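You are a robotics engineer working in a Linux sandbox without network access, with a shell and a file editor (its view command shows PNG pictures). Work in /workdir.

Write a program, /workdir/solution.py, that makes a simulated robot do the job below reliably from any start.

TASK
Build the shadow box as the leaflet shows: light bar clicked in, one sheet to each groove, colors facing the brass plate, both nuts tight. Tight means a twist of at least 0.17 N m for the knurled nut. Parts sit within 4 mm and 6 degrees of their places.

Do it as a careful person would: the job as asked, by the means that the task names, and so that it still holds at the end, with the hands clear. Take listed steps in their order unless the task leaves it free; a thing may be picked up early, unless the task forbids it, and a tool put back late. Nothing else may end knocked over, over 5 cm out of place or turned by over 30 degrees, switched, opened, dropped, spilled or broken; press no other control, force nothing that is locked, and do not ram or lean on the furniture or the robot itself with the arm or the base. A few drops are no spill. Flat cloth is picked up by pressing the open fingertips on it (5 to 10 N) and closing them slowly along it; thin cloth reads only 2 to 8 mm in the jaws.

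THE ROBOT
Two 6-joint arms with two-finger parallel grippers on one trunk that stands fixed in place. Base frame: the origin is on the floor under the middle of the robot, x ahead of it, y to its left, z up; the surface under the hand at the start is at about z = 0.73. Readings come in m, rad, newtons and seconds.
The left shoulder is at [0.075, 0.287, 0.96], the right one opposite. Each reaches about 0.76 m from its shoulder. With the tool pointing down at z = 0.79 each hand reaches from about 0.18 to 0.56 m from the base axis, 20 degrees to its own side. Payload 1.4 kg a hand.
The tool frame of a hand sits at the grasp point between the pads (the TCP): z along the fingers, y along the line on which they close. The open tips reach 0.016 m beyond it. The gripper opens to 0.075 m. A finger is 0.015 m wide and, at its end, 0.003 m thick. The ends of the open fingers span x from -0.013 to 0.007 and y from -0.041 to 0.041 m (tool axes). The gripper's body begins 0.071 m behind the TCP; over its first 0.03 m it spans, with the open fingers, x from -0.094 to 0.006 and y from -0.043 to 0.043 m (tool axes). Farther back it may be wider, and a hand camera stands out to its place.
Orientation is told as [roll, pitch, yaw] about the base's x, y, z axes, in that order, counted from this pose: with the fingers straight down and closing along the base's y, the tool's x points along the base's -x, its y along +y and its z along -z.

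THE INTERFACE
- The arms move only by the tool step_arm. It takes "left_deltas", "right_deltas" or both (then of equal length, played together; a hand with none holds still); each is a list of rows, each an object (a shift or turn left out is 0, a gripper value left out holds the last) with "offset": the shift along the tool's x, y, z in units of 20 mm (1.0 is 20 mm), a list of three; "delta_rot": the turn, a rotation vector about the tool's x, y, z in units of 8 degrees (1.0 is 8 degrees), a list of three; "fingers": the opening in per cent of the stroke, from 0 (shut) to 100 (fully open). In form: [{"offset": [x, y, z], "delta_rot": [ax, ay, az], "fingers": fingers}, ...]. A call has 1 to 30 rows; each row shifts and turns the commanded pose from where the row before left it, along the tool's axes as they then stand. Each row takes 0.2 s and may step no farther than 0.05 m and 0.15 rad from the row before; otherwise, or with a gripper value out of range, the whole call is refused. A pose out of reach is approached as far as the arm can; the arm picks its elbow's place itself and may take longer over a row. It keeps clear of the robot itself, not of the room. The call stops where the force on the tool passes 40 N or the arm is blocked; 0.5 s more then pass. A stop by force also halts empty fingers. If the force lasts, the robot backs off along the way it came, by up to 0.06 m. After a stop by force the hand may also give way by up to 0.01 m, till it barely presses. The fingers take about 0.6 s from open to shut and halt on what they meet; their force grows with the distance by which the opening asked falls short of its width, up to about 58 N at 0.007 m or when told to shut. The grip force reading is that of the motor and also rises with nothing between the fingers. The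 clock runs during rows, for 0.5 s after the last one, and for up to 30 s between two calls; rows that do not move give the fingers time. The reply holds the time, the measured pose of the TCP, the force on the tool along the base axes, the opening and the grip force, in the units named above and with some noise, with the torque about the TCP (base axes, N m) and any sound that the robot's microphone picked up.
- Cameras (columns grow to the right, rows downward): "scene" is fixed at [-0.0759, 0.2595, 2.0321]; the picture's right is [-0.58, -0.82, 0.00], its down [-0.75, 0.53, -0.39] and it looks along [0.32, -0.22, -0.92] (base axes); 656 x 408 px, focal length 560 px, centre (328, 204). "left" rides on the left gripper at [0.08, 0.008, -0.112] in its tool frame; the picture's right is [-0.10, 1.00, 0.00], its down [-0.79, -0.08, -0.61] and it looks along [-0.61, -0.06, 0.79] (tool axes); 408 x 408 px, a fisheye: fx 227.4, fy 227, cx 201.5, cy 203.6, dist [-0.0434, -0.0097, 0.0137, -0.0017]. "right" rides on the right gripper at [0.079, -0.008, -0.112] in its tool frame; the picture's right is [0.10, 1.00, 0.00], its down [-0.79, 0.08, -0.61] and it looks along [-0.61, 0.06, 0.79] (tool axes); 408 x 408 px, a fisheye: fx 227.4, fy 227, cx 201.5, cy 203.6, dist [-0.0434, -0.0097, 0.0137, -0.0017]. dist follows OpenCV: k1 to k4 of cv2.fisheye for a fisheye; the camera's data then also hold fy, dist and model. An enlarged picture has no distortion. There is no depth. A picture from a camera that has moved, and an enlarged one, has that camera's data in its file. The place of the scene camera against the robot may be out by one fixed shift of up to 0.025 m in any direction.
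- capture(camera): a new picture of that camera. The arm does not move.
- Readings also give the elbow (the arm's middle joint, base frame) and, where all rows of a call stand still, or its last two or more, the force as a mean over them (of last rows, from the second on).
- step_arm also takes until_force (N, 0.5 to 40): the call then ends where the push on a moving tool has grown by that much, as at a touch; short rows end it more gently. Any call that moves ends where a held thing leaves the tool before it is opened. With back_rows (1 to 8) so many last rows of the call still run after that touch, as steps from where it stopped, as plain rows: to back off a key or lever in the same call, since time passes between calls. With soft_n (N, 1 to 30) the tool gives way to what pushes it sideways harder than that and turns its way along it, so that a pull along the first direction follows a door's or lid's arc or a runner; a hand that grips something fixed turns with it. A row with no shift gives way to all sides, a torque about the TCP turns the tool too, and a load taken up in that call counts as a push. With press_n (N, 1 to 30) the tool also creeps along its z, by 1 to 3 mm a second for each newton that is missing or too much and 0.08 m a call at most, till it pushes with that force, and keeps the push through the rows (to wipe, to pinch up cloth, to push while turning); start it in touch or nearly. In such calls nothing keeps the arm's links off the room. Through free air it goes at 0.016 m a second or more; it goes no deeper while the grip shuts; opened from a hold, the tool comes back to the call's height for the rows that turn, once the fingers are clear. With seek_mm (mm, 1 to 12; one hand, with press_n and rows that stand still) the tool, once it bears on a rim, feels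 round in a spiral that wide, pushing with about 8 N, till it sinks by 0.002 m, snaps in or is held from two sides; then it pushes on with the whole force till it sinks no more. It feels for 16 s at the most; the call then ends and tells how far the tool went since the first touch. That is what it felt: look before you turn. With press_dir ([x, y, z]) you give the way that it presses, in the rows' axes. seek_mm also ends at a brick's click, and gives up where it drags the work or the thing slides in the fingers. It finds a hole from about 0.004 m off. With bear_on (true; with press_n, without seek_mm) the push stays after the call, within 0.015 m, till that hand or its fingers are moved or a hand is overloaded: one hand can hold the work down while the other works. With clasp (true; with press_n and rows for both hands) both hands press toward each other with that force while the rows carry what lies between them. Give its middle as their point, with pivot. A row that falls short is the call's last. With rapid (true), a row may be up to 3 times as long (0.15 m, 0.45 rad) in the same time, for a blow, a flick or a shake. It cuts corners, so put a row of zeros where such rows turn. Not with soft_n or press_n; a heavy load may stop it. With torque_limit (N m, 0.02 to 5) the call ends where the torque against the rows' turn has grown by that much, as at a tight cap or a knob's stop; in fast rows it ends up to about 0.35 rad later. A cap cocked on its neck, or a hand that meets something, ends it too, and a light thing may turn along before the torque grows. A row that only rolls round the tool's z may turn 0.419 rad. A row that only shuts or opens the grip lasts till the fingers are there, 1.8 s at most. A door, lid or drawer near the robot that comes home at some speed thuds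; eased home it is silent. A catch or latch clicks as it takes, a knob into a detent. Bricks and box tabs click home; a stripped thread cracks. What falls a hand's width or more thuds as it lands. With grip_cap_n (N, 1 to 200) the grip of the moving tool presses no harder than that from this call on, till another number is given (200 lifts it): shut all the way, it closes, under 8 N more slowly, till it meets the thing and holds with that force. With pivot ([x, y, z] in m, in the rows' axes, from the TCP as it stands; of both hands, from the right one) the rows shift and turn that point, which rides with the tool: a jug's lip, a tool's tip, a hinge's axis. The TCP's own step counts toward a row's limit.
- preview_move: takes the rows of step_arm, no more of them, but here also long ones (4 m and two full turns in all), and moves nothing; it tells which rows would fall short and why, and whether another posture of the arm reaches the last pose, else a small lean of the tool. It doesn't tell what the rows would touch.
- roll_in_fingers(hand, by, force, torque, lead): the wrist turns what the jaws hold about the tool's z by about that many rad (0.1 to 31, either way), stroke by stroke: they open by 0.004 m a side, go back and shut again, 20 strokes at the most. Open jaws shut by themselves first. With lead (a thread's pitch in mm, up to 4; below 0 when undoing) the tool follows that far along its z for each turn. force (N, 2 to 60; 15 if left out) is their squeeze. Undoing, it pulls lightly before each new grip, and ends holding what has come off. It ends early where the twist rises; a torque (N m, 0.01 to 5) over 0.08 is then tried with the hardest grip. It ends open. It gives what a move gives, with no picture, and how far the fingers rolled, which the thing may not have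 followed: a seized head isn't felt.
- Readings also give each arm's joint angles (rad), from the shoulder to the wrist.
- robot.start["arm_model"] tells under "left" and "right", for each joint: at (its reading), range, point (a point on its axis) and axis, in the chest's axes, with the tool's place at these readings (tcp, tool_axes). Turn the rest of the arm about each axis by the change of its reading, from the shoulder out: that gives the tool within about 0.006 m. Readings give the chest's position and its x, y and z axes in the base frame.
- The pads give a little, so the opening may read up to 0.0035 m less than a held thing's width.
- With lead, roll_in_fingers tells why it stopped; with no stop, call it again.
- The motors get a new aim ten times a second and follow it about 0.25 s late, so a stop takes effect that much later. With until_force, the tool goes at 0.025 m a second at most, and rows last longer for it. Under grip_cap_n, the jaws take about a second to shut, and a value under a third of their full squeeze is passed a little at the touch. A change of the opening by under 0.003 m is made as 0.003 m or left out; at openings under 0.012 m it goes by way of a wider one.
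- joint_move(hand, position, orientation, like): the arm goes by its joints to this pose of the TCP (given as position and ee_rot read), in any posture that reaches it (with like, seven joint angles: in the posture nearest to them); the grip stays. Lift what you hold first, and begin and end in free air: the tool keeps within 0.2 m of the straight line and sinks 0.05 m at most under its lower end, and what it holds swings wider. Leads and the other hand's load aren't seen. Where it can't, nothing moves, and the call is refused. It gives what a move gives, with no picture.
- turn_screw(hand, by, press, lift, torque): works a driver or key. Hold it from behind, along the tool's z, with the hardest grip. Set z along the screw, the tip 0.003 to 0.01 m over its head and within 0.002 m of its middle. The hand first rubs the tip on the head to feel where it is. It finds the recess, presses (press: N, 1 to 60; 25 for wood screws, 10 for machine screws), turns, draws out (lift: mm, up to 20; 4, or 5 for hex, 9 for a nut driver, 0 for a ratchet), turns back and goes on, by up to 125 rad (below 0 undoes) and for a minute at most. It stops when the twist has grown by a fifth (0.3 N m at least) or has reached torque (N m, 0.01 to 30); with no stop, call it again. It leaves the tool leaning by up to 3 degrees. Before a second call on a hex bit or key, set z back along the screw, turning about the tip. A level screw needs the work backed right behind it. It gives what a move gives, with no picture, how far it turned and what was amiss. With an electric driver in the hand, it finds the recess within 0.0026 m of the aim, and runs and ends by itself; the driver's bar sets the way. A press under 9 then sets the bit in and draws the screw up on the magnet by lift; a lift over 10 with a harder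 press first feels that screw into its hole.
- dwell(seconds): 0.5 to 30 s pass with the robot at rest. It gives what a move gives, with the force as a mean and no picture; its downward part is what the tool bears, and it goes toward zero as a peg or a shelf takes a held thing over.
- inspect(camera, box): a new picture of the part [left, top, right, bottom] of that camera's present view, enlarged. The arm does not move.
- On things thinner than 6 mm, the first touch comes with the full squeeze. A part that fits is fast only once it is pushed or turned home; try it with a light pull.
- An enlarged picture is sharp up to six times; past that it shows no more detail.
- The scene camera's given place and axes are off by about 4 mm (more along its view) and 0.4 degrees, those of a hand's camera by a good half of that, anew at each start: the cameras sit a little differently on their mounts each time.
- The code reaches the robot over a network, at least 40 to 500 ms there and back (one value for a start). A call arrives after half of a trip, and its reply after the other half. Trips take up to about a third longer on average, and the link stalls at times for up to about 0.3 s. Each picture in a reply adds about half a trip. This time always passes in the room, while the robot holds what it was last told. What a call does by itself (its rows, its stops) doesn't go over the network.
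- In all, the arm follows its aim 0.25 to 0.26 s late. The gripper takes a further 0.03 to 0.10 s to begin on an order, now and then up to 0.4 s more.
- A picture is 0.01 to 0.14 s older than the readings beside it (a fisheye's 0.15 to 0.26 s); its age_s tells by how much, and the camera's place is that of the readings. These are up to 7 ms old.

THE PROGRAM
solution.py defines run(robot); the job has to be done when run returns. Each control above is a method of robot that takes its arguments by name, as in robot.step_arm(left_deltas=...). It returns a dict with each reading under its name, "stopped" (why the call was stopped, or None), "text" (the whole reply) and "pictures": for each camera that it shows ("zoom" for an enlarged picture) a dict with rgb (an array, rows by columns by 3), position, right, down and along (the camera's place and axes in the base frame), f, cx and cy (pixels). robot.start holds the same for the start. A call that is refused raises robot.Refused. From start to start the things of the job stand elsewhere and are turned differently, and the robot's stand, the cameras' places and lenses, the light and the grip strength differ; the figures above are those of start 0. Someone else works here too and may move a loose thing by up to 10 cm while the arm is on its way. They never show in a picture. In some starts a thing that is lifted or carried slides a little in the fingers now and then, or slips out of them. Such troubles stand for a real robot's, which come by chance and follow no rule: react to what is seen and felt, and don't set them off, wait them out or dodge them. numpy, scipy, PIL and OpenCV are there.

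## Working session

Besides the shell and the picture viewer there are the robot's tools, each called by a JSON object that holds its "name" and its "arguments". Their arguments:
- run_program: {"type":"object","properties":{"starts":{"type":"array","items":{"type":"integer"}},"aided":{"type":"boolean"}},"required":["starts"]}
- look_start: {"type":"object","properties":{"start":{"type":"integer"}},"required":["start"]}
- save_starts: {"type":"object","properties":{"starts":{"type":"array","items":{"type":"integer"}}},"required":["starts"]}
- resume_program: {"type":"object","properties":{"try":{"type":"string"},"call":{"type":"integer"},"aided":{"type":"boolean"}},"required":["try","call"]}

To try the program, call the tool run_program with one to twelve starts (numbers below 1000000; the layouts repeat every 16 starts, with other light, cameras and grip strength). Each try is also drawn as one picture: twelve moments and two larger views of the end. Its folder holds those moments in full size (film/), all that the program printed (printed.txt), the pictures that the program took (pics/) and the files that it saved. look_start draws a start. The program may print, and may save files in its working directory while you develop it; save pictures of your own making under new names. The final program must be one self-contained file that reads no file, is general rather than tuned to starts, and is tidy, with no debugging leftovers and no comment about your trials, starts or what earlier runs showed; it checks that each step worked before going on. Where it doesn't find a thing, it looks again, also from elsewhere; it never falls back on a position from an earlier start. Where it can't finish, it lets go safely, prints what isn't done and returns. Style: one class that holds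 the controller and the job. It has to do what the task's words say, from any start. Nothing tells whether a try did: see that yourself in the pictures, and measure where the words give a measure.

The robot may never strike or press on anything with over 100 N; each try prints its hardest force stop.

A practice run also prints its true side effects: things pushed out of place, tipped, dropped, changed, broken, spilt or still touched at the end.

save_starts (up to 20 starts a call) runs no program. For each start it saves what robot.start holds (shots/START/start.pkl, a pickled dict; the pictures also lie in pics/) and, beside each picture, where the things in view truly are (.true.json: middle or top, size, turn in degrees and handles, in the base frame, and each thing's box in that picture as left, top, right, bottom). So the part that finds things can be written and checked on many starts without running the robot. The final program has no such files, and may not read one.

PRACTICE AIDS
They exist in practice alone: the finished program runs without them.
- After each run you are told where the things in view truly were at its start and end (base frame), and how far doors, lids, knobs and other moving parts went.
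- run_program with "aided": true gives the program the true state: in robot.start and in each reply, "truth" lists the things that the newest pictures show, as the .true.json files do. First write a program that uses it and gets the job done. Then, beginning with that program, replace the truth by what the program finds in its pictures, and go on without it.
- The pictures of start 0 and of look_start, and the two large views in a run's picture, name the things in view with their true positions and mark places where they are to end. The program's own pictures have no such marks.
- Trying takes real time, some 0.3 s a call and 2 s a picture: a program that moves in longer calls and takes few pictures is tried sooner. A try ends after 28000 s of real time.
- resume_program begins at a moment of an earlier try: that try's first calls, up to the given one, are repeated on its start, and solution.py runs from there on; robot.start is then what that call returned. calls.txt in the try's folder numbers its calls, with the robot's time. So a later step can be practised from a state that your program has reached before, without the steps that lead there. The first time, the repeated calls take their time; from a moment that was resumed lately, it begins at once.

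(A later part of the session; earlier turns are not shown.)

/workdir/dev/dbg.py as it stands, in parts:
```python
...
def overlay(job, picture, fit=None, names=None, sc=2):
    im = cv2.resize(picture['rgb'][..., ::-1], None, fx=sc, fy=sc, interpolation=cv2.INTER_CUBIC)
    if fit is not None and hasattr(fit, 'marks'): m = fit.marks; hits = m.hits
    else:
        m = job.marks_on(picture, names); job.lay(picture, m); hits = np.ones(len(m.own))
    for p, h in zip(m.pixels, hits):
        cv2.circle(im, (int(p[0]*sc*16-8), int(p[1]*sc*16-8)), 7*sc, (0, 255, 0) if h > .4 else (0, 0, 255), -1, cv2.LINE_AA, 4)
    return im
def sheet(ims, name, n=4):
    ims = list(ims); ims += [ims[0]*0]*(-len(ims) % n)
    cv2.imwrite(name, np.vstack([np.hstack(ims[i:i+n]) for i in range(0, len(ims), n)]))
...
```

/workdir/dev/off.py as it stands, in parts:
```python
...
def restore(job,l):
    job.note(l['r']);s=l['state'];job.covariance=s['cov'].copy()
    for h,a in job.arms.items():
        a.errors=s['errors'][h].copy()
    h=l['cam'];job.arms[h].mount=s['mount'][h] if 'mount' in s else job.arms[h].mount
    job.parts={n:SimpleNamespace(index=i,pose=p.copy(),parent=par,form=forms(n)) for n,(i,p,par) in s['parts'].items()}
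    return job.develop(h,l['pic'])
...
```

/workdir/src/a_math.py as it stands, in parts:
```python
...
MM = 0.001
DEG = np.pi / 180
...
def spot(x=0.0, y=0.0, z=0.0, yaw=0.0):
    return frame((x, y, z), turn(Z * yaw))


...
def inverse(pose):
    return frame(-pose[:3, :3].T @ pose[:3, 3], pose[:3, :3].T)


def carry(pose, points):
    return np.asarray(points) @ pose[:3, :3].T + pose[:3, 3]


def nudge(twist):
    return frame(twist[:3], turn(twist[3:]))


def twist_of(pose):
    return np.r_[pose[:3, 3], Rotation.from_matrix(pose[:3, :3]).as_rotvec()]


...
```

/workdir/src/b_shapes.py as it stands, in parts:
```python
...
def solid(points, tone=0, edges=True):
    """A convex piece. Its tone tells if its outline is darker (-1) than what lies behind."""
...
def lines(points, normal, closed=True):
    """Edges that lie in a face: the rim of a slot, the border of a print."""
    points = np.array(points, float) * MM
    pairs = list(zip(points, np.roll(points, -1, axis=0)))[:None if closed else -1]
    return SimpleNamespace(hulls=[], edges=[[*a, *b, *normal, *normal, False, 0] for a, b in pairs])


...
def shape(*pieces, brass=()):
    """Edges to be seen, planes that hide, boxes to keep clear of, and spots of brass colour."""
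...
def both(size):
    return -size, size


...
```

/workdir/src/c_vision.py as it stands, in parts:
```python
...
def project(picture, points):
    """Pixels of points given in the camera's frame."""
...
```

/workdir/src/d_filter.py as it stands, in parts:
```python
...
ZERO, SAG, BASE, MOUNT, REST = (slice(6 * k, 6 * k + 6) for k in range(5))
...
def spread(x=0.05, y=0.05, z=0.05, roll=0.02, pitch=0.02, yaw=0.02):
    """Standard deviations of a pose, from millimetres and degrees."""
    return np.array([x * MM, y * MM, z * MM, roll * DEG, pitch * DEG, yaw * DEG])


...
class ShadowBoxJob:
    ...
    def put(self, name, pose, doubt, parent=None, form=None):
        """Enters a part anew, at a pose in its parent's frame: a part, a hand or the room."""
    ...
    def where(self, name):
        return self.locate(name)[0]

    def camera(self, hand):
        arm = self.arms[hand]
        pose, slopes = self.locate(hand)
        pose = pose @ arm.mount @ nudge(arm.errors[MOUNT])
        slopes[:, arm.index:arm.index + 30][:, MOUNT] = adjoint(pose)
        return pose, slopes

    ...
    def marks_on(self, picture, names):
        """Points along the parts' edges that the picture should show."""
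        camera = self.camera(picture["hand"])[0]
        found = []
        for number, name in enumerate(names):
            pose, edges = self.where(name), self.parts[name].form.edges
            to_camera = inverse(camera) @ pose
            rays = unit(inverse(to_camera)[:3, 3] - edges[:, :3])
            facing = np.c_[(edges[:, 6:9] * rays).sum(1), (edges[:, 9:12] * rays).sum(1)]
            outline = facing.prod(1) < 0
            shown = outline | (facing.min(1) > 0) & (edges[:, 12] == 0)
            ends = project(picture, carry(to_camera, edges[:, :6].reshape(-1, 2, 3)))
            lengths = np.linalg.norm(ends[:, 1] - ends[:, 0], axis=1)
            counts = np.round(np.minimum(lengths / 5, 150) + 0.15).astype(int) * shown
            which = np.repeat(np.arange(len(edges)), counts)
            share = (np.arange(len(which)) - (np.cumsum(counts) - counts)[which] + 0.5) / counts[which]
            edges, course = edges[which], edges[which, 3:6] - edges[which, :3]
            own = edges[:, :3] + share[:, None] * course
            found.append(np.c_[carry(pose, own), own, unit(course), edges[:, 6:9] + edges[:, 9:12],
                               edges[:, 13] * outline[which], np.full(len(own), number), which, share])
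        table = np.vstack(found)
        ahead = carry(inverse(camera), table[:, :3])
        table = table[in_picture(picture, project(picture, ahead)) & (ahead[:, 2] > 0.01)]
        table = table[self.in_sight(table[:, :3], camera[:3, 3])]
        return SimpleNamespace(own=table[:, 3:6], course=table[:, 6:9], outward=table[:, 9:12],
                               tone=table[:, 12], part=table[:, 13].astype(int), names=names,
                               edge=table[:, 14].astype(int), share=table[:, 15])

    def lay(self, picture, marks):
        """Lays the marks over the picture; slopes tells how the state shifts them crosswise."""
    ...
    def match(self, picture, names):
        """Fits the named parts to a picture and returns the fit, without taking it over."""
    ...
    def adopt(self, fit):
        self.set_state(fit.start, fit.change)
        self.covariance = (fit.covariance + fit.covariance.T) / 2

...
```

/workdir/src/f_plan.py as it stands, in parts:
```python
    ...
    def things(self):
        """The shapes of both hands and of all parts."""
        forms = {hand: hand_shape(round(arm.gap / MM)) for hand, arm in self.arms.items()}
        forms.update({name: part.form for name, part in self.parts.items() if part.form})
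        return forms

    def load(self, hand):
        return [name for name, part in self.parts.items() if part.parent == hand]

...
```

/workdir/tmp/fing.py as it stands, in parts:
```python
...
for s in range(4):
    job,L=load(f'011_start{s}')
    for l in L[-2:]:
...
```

View /workdir/tmp/m.png

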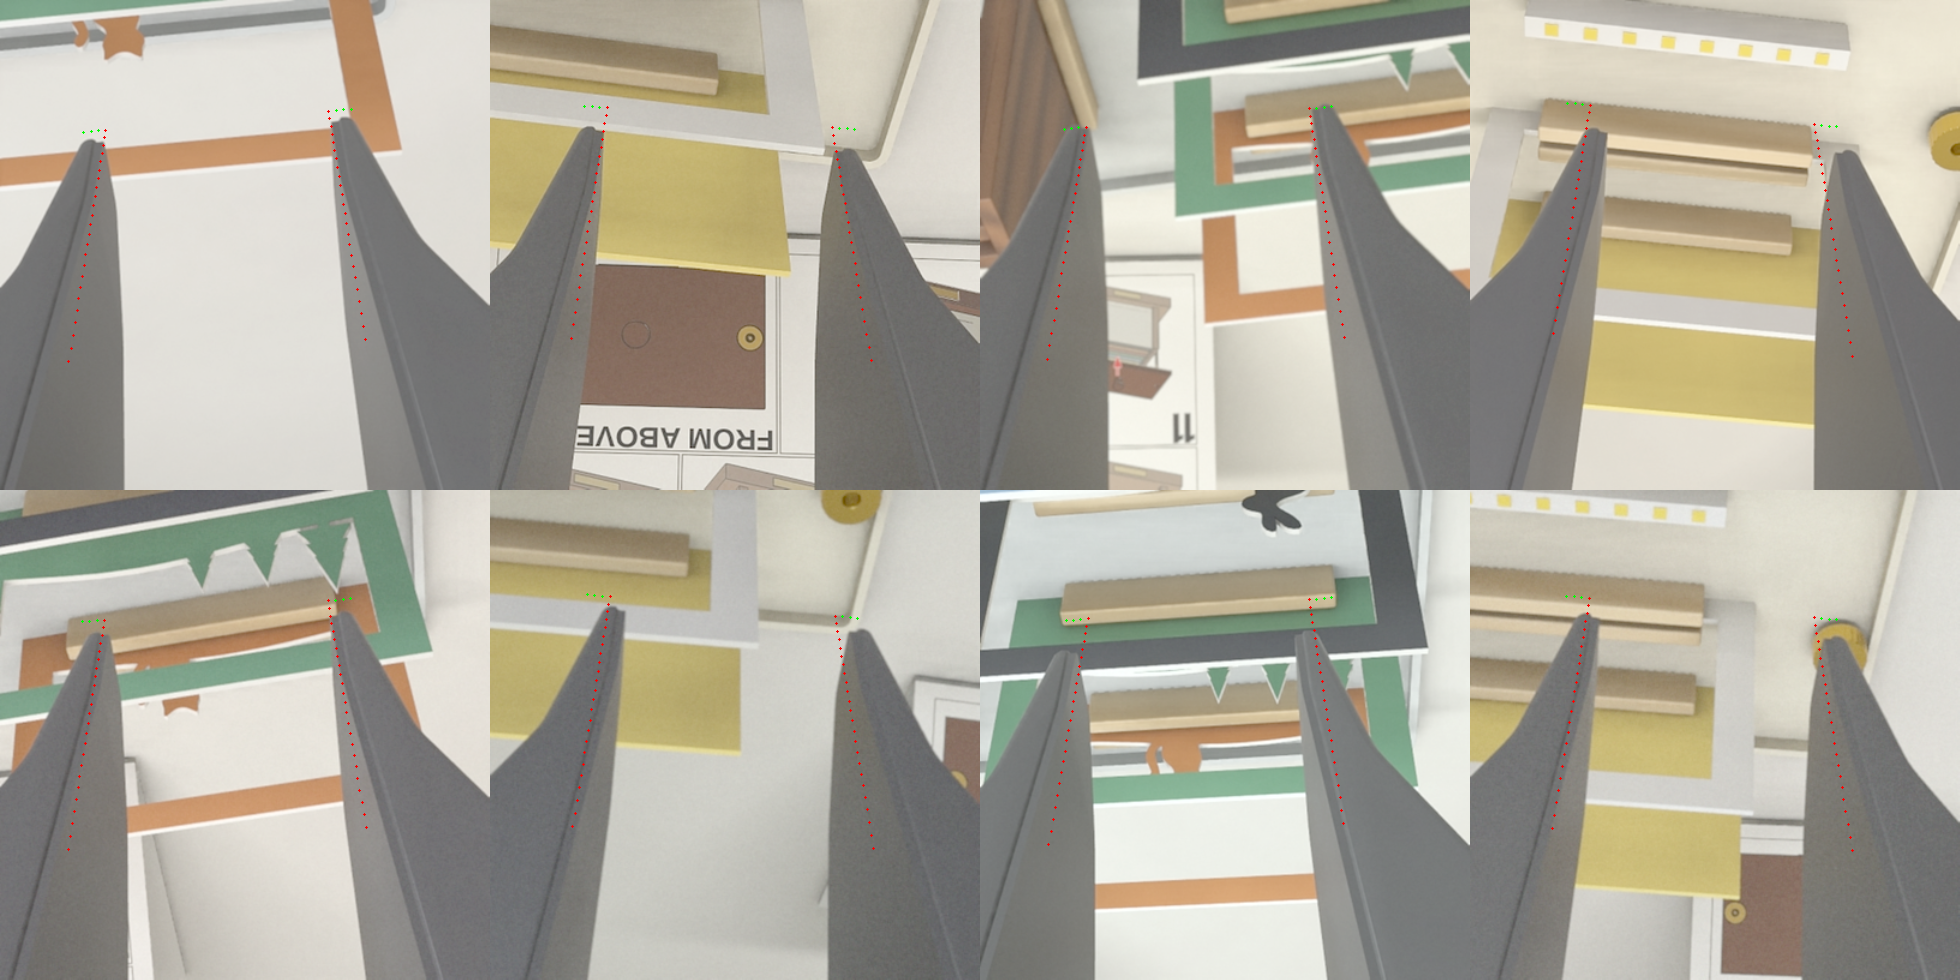

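```bash
cd /workdir; cat > tmp/fing2.py <<'E'
import sys;sys.path.insert(0,'dev')
from off import *
def finger(s,p):
    body=solid([(x,s*y,z) for z,xs,ys in((p['z'],(p['b'],p['f']),(p['i'],p['t'])),(-3,(p['B'],p['F']),(p['I'],p['T']))) for x in xs for y in ys],tone=-1)
    body.edges=[e[:12]+[True,-1] for e in body.edges if max(e[2],e[5])>0]
    return shape(body)
def trial(p,draw=False):
    E=[];Q=[];ims=[]
    for job,l in data:
        pic=restore(job,l);h=l['cam'];g=job.arms[h].gap
        for s in(-1,1): job.put('f%d'%s,spot(y=s*g/2),spread(),parent=h,form=finger(s,p))
        f=job.match(pic,['f-1','f1']);job.adopt(f)
        d=twist_of(job.arms[h].mount@nudge(job.arms[h].errors[MOUNT])@inverse(job.arms[h].mount))
        E.append(np.r_[d[:3]/MM,d[3:]/DEG]);Q.append(f.quality)
        if draw: ims.append(overlay(job,pic,f)[100:500,60:760])
    if draw: sheet(ims[:12],'tmp/m.png',3)
    return np.array(E),np.array(Q)
data=[]
for s in range(8):
    job,L=load(f'011_start{s}');data+=[(job,l) for l in L[-2:]]
import copy
p=dict(z=16,b=-4.5,f=5.5,i=0,t=2.7,B=-23,F=7,I=0,T=7.3)
E,Q=trial(p,True);print(Q.round(2));print(E,E.mean(0),E.std(0))
E
cat >> tmp/fing2.py <<'E'
E
sed -i 's/^def restore(job,l):/def restore(job,l):/' dev/off.py; python3 - <<'E'
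p='/workdir/src/f_plan.py';s=open(p).read()
s=s.replace("if part.form})","if part.form and name not in self.unseen})") if False else s
open(p,'w').write(s)
E
python3 tmp/fing2.py
```

```text
[0.74 0.64 0.69 0.73 0.73 0.76 0.63 0.7  0.59 0.71 0.75 0.74 0.58 0.7  0.63 0.73]
[[-0.47 -0.07  3.54  0.01  0.07 -0.03]
 [ 0.36 -0.01  4.77 -0.06  0.12  0.11]
 [ 0.33 -0.36  0.42  0.02  0.03 -0.02]
 [ 1.16 -2.63  3.86  0.08  0.12  0.09]
 [ 2.27 -0.25  0.64  0.03  0.09 -0.  ]
 [ 1.51 -2.07  0.78  0.06  0.07  0.05]
 [ 2.84  2.23  0.65 -0.03  0.1  -0.07]
 [ 1.79 -1.43  1.7   0.06  0.09  0.02]
 [ 0.11 -2.63  2.02  0.08  0.05  0.05]
 [ 0.17  0.92  2.05 -0.03  0.05 -0.  ]
 [ 0.23 -3.73  4.09  0.1   0.1   0.08]
 [ 0.43 -2.21 -3.08  0.06 -0.04  0.04]
 [-2.98  0.76  3.29 -0.03 -0.01 -0.05]
 [-0.46  0.62  1.24 -0.04  0.02  0.02]
 [-1.17  0.31  0.89  0.05 -0.01 -0.1 ]
 [ 1.03  0.59  0.16 -0.01  0.04 -0.01]] [ 0.45 -0.62  1.69  0.02  0.06  0.01] [1.35 1.58 1.88 0.05 0.05 0.06]
```

View /workdir/tmp/m.png

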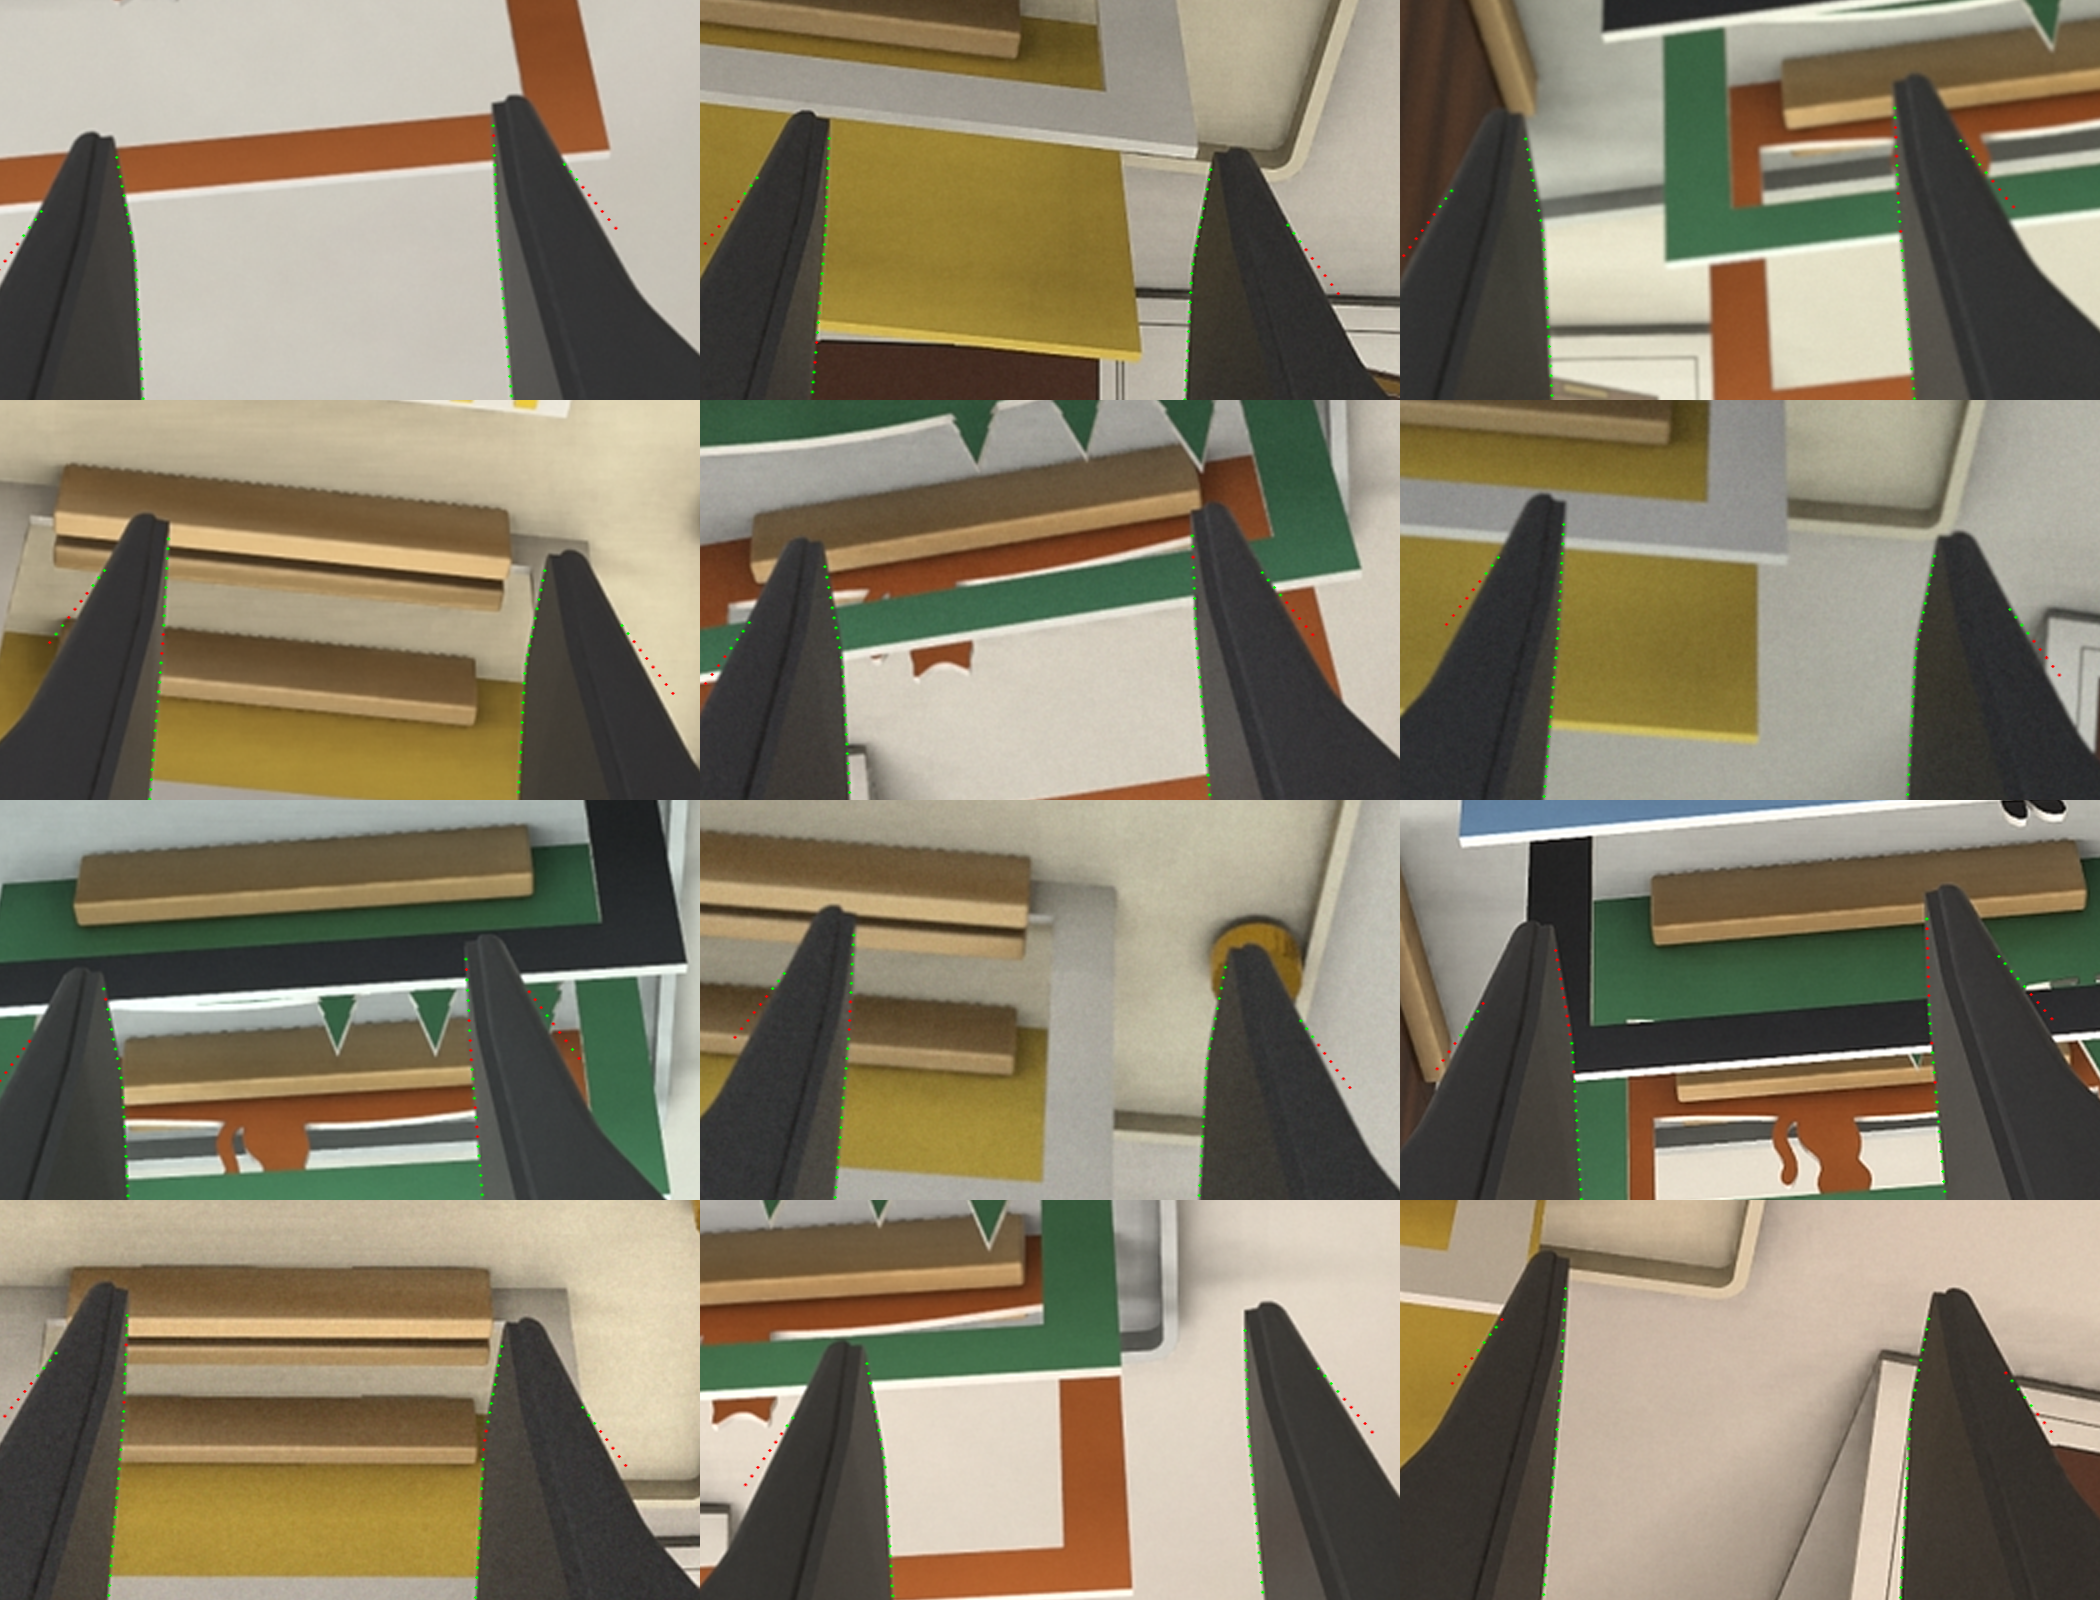

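```bash
cd /workdir; python3 - <<'E'
p='/workdir/src/d_filter.py';s=open(p).read()
s=s.replace("pose, edges = self.where(name), self.parts[name].form.edges","pose, edges = self.where(name), self.things()[name].edges")
open(p,'w').write(s)
E
cat > tmp/fing2.py <<'E'
import sys;sys.path.insert(0,'dev')
from off import *
import off
base=off.hand_shape
P=dict(zt=14.0,y0=3.0,y1=6.3,b=-4.5,B=-23.)
def hs(gap):
    f=SimpleNamespace(**vars(base(gap)));E=[]
    for s in both(1):
        for pts in([(7,.3,P['zt']),(7,2.4,P['zt'])],[(7,P['y0'],12),(7,P['y1'],-3)],[(P['b'],0,16),(P['B'],0,-3)]):
            E+=lines([(x,s*(gap/2+y),z) for x,y,z in pts],X,False).edges
    f.edges=np.array(E,float);return f
off.hand_shape=hs
data=[]
for s in range(8):
    job,L=load(f'011_start{s}');data+=[(job,l) for l in L[-2:]]
for it in range(7):
    E=[];Q=[];ims=[];A=[];R=[];n=len(data)
    for i,(job,l) in enumerate(data):
        pic=restore(job,l);h=l['cam']
        f=job.match(pic,[h]);job.adopt(f);m=f.marks;job.lay(pic,m)
        e=job.arms[h].errors[MOUNT]
        d=twist_of(job.arms[h].mount@nudge(e)@inverse(job.arms[h].mount))
        E.append(np.r_[d[:3]/MM,d[3:]/DEG]);Q.append(f.quality);ims.append(overlay(job,pic,f)[100:500,60:760])
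        r=((m.targets-m.pixels)*m.normals).sum(1);T=inverse(job.camera(h)[0])@job.where(h);J=[]
        for k in P:
            P[k]+=.05;V=hs(30).edges[m.edge];P[k]-=.05
            J.append(((project(pic,carry(T,V[:,:3]+m.share[:,None]*(V[:,3:6]-V[:,:3])))-m.pixels)*m.normals).sum(1)/.05)
        w=np.sqrt(m.strength/(1+r**2/2)**2)/.5
        a=np.zeros((len(r)+6,5+6*n));a[:len(r),:5]=np.array(J).T*w[:,None]
        sd=np.repeat([1.4*MM,.15*DEG],3)
        a[:len(r),5+6*i:11+6*i]=m.slopes[:,job.arms[h].index+18:job.arms[h].index+24]*w[:,None]*sd
        a[len(r):,5+6*i:11+6*i]=np.eye(6);A.append(a);R.append(np.r_[r*w,-e/sd])
    a=np.zeros((2,5+6*n));a[0,3]=a[1,4]=1;A.append(a);R.append([-4.5-P['b'],-23-P['B']])
    d=np.linalg.lstsq(np.vstack(A),np.concatenate(R),rcond=None)[0]
    E=np.array(E);print({k:round(v,2) for k,v in P.items()},np.mean(Q).round(2),np.min(Q).round(2),E.mean(0),E.std(0))
    for k,v in zip(P,d): P[k]+=v
sheet(ims[:6],'tmp/m.png',3);print(E)
E
python3 tmp/fing2.py
```

```text
{'zt': 14.0, 'y0': 3.0, 'y1': 6.3, 'b': -4.5, 'B': -23.0} 0.75 0.69 [-0.08 -0.62  1.38  0.02  0.02  0.01] [1.63 1.58 1.91 0.05 0.06 0.04]
{'zt': np.float64(14.49), 'y0': np.float64(3.27), 'y1': np.float64(6.02), 'b': np.float64(-4.17), 'B': np.float64(-19.86)} 0.91 0.84 [ 0.32 -0.62  0.29  0.03  0.01  0.  ] [1.66 1.59 2.   0.06 0.06 0.05]
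{'zt': np.float64(14.78), 'y0': np.float64(3.35), 'y1': np.float64(6.02), 'b': np.float64(-4.11), 'B': np.float64(-19.88)} 0.91 0.85 [ 0.38 -0.62  0.35  0.03  0.02  0.  ] [1.66 1.59 1.98 0.06 0.06 0.05]
{'zt': np.float64(14.89), 'y0': np.float64(3.37), 'y1': np.float64(6.02), 'b': np.float64(-4.1), 'B': np.float64(-19.87)} 0.92 0.86 [ 0.4  -0.62  0.35  0.03  0.02  0.  ] [1.66 1.59 1.97 0.06 0.06 0.05]
{'zt': np.float64(14.98), 'y0': np.float64(3.36), 'y1': np.float64(6.02), 'b': np.float64(-4.11), 'B': np.float64(-19.89)} 0.92 0.86 [ 0.38 -0.62  0.32  0.03  0.01  0.  ] [1.66 1.59 1.97 0.06 0.06 0.05]
{'zt': np.float64(15.12), 'y0': np.float64(3.35), 'y1': np.float64(6.01), 'b': np.float64(-4.11), 'B': np.float64(-19.91)} 0.92 0.86 [ 0.37 -0.62  0.31  0.03  0.01  0.01] [1.66 1.59 1.99 0.06 0.06 0.05]
{'zt': np.float64(15.25), 'y0': np.float64(3.35), 'y1': np.float64(6.0), 'b': np.float64(-4.11), 'B': np.float64(-19.94)} 0.93 0.86 [ 0.36 -0.62  0.32  0.03  0.01  0.  ] [1.66 1.59 2.01 0.06 0.06 0.05]
[[-0.62 -0.07  2.42 -0.02  0.03  0.03]
 [ 0.25  0.01  3.83  0.01  0.09  0.04]
 [-0.09 -0.33 -1.2   0.01 -0.03  0.07]
 [ 1.31 -2.6   2.89  0.16  0.1   0.07]
 [ 2.05 -0.24 -0.81  0.03  0.04  0.03]
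 [ 1.49 -2.07 -0.43  0.09  0.02 -0.02]
 [ 4.23  2.25  0.32 -0.06  0.11 -0.04]
 [ 1.82 -1.42  0.53  0.09  0.05 -0.04]
 [ 0.04 -2.6  -0.03  0.06 -0.    0.09]
 [ 0.09  0.92  0.29  0.03  0.01 -0.01]
 [ 0.16 -3.79  3.01  0.04  0.07  0.06]
 [-0.03 -2.19 -4.75  0.12 -0.11 -0.03]
 [-3.59  0.76  1.2  -0.05 -0.08 -0.05]
 [-0.8   0.61 -0.69  0.02 -0.04 -0.06]
 [-1.38  0.29 -0.37 -0.   -0.05 -0.05]
 [ 0.84  0.58 -1.06 -0.02 -0.01 -0.04]]
```

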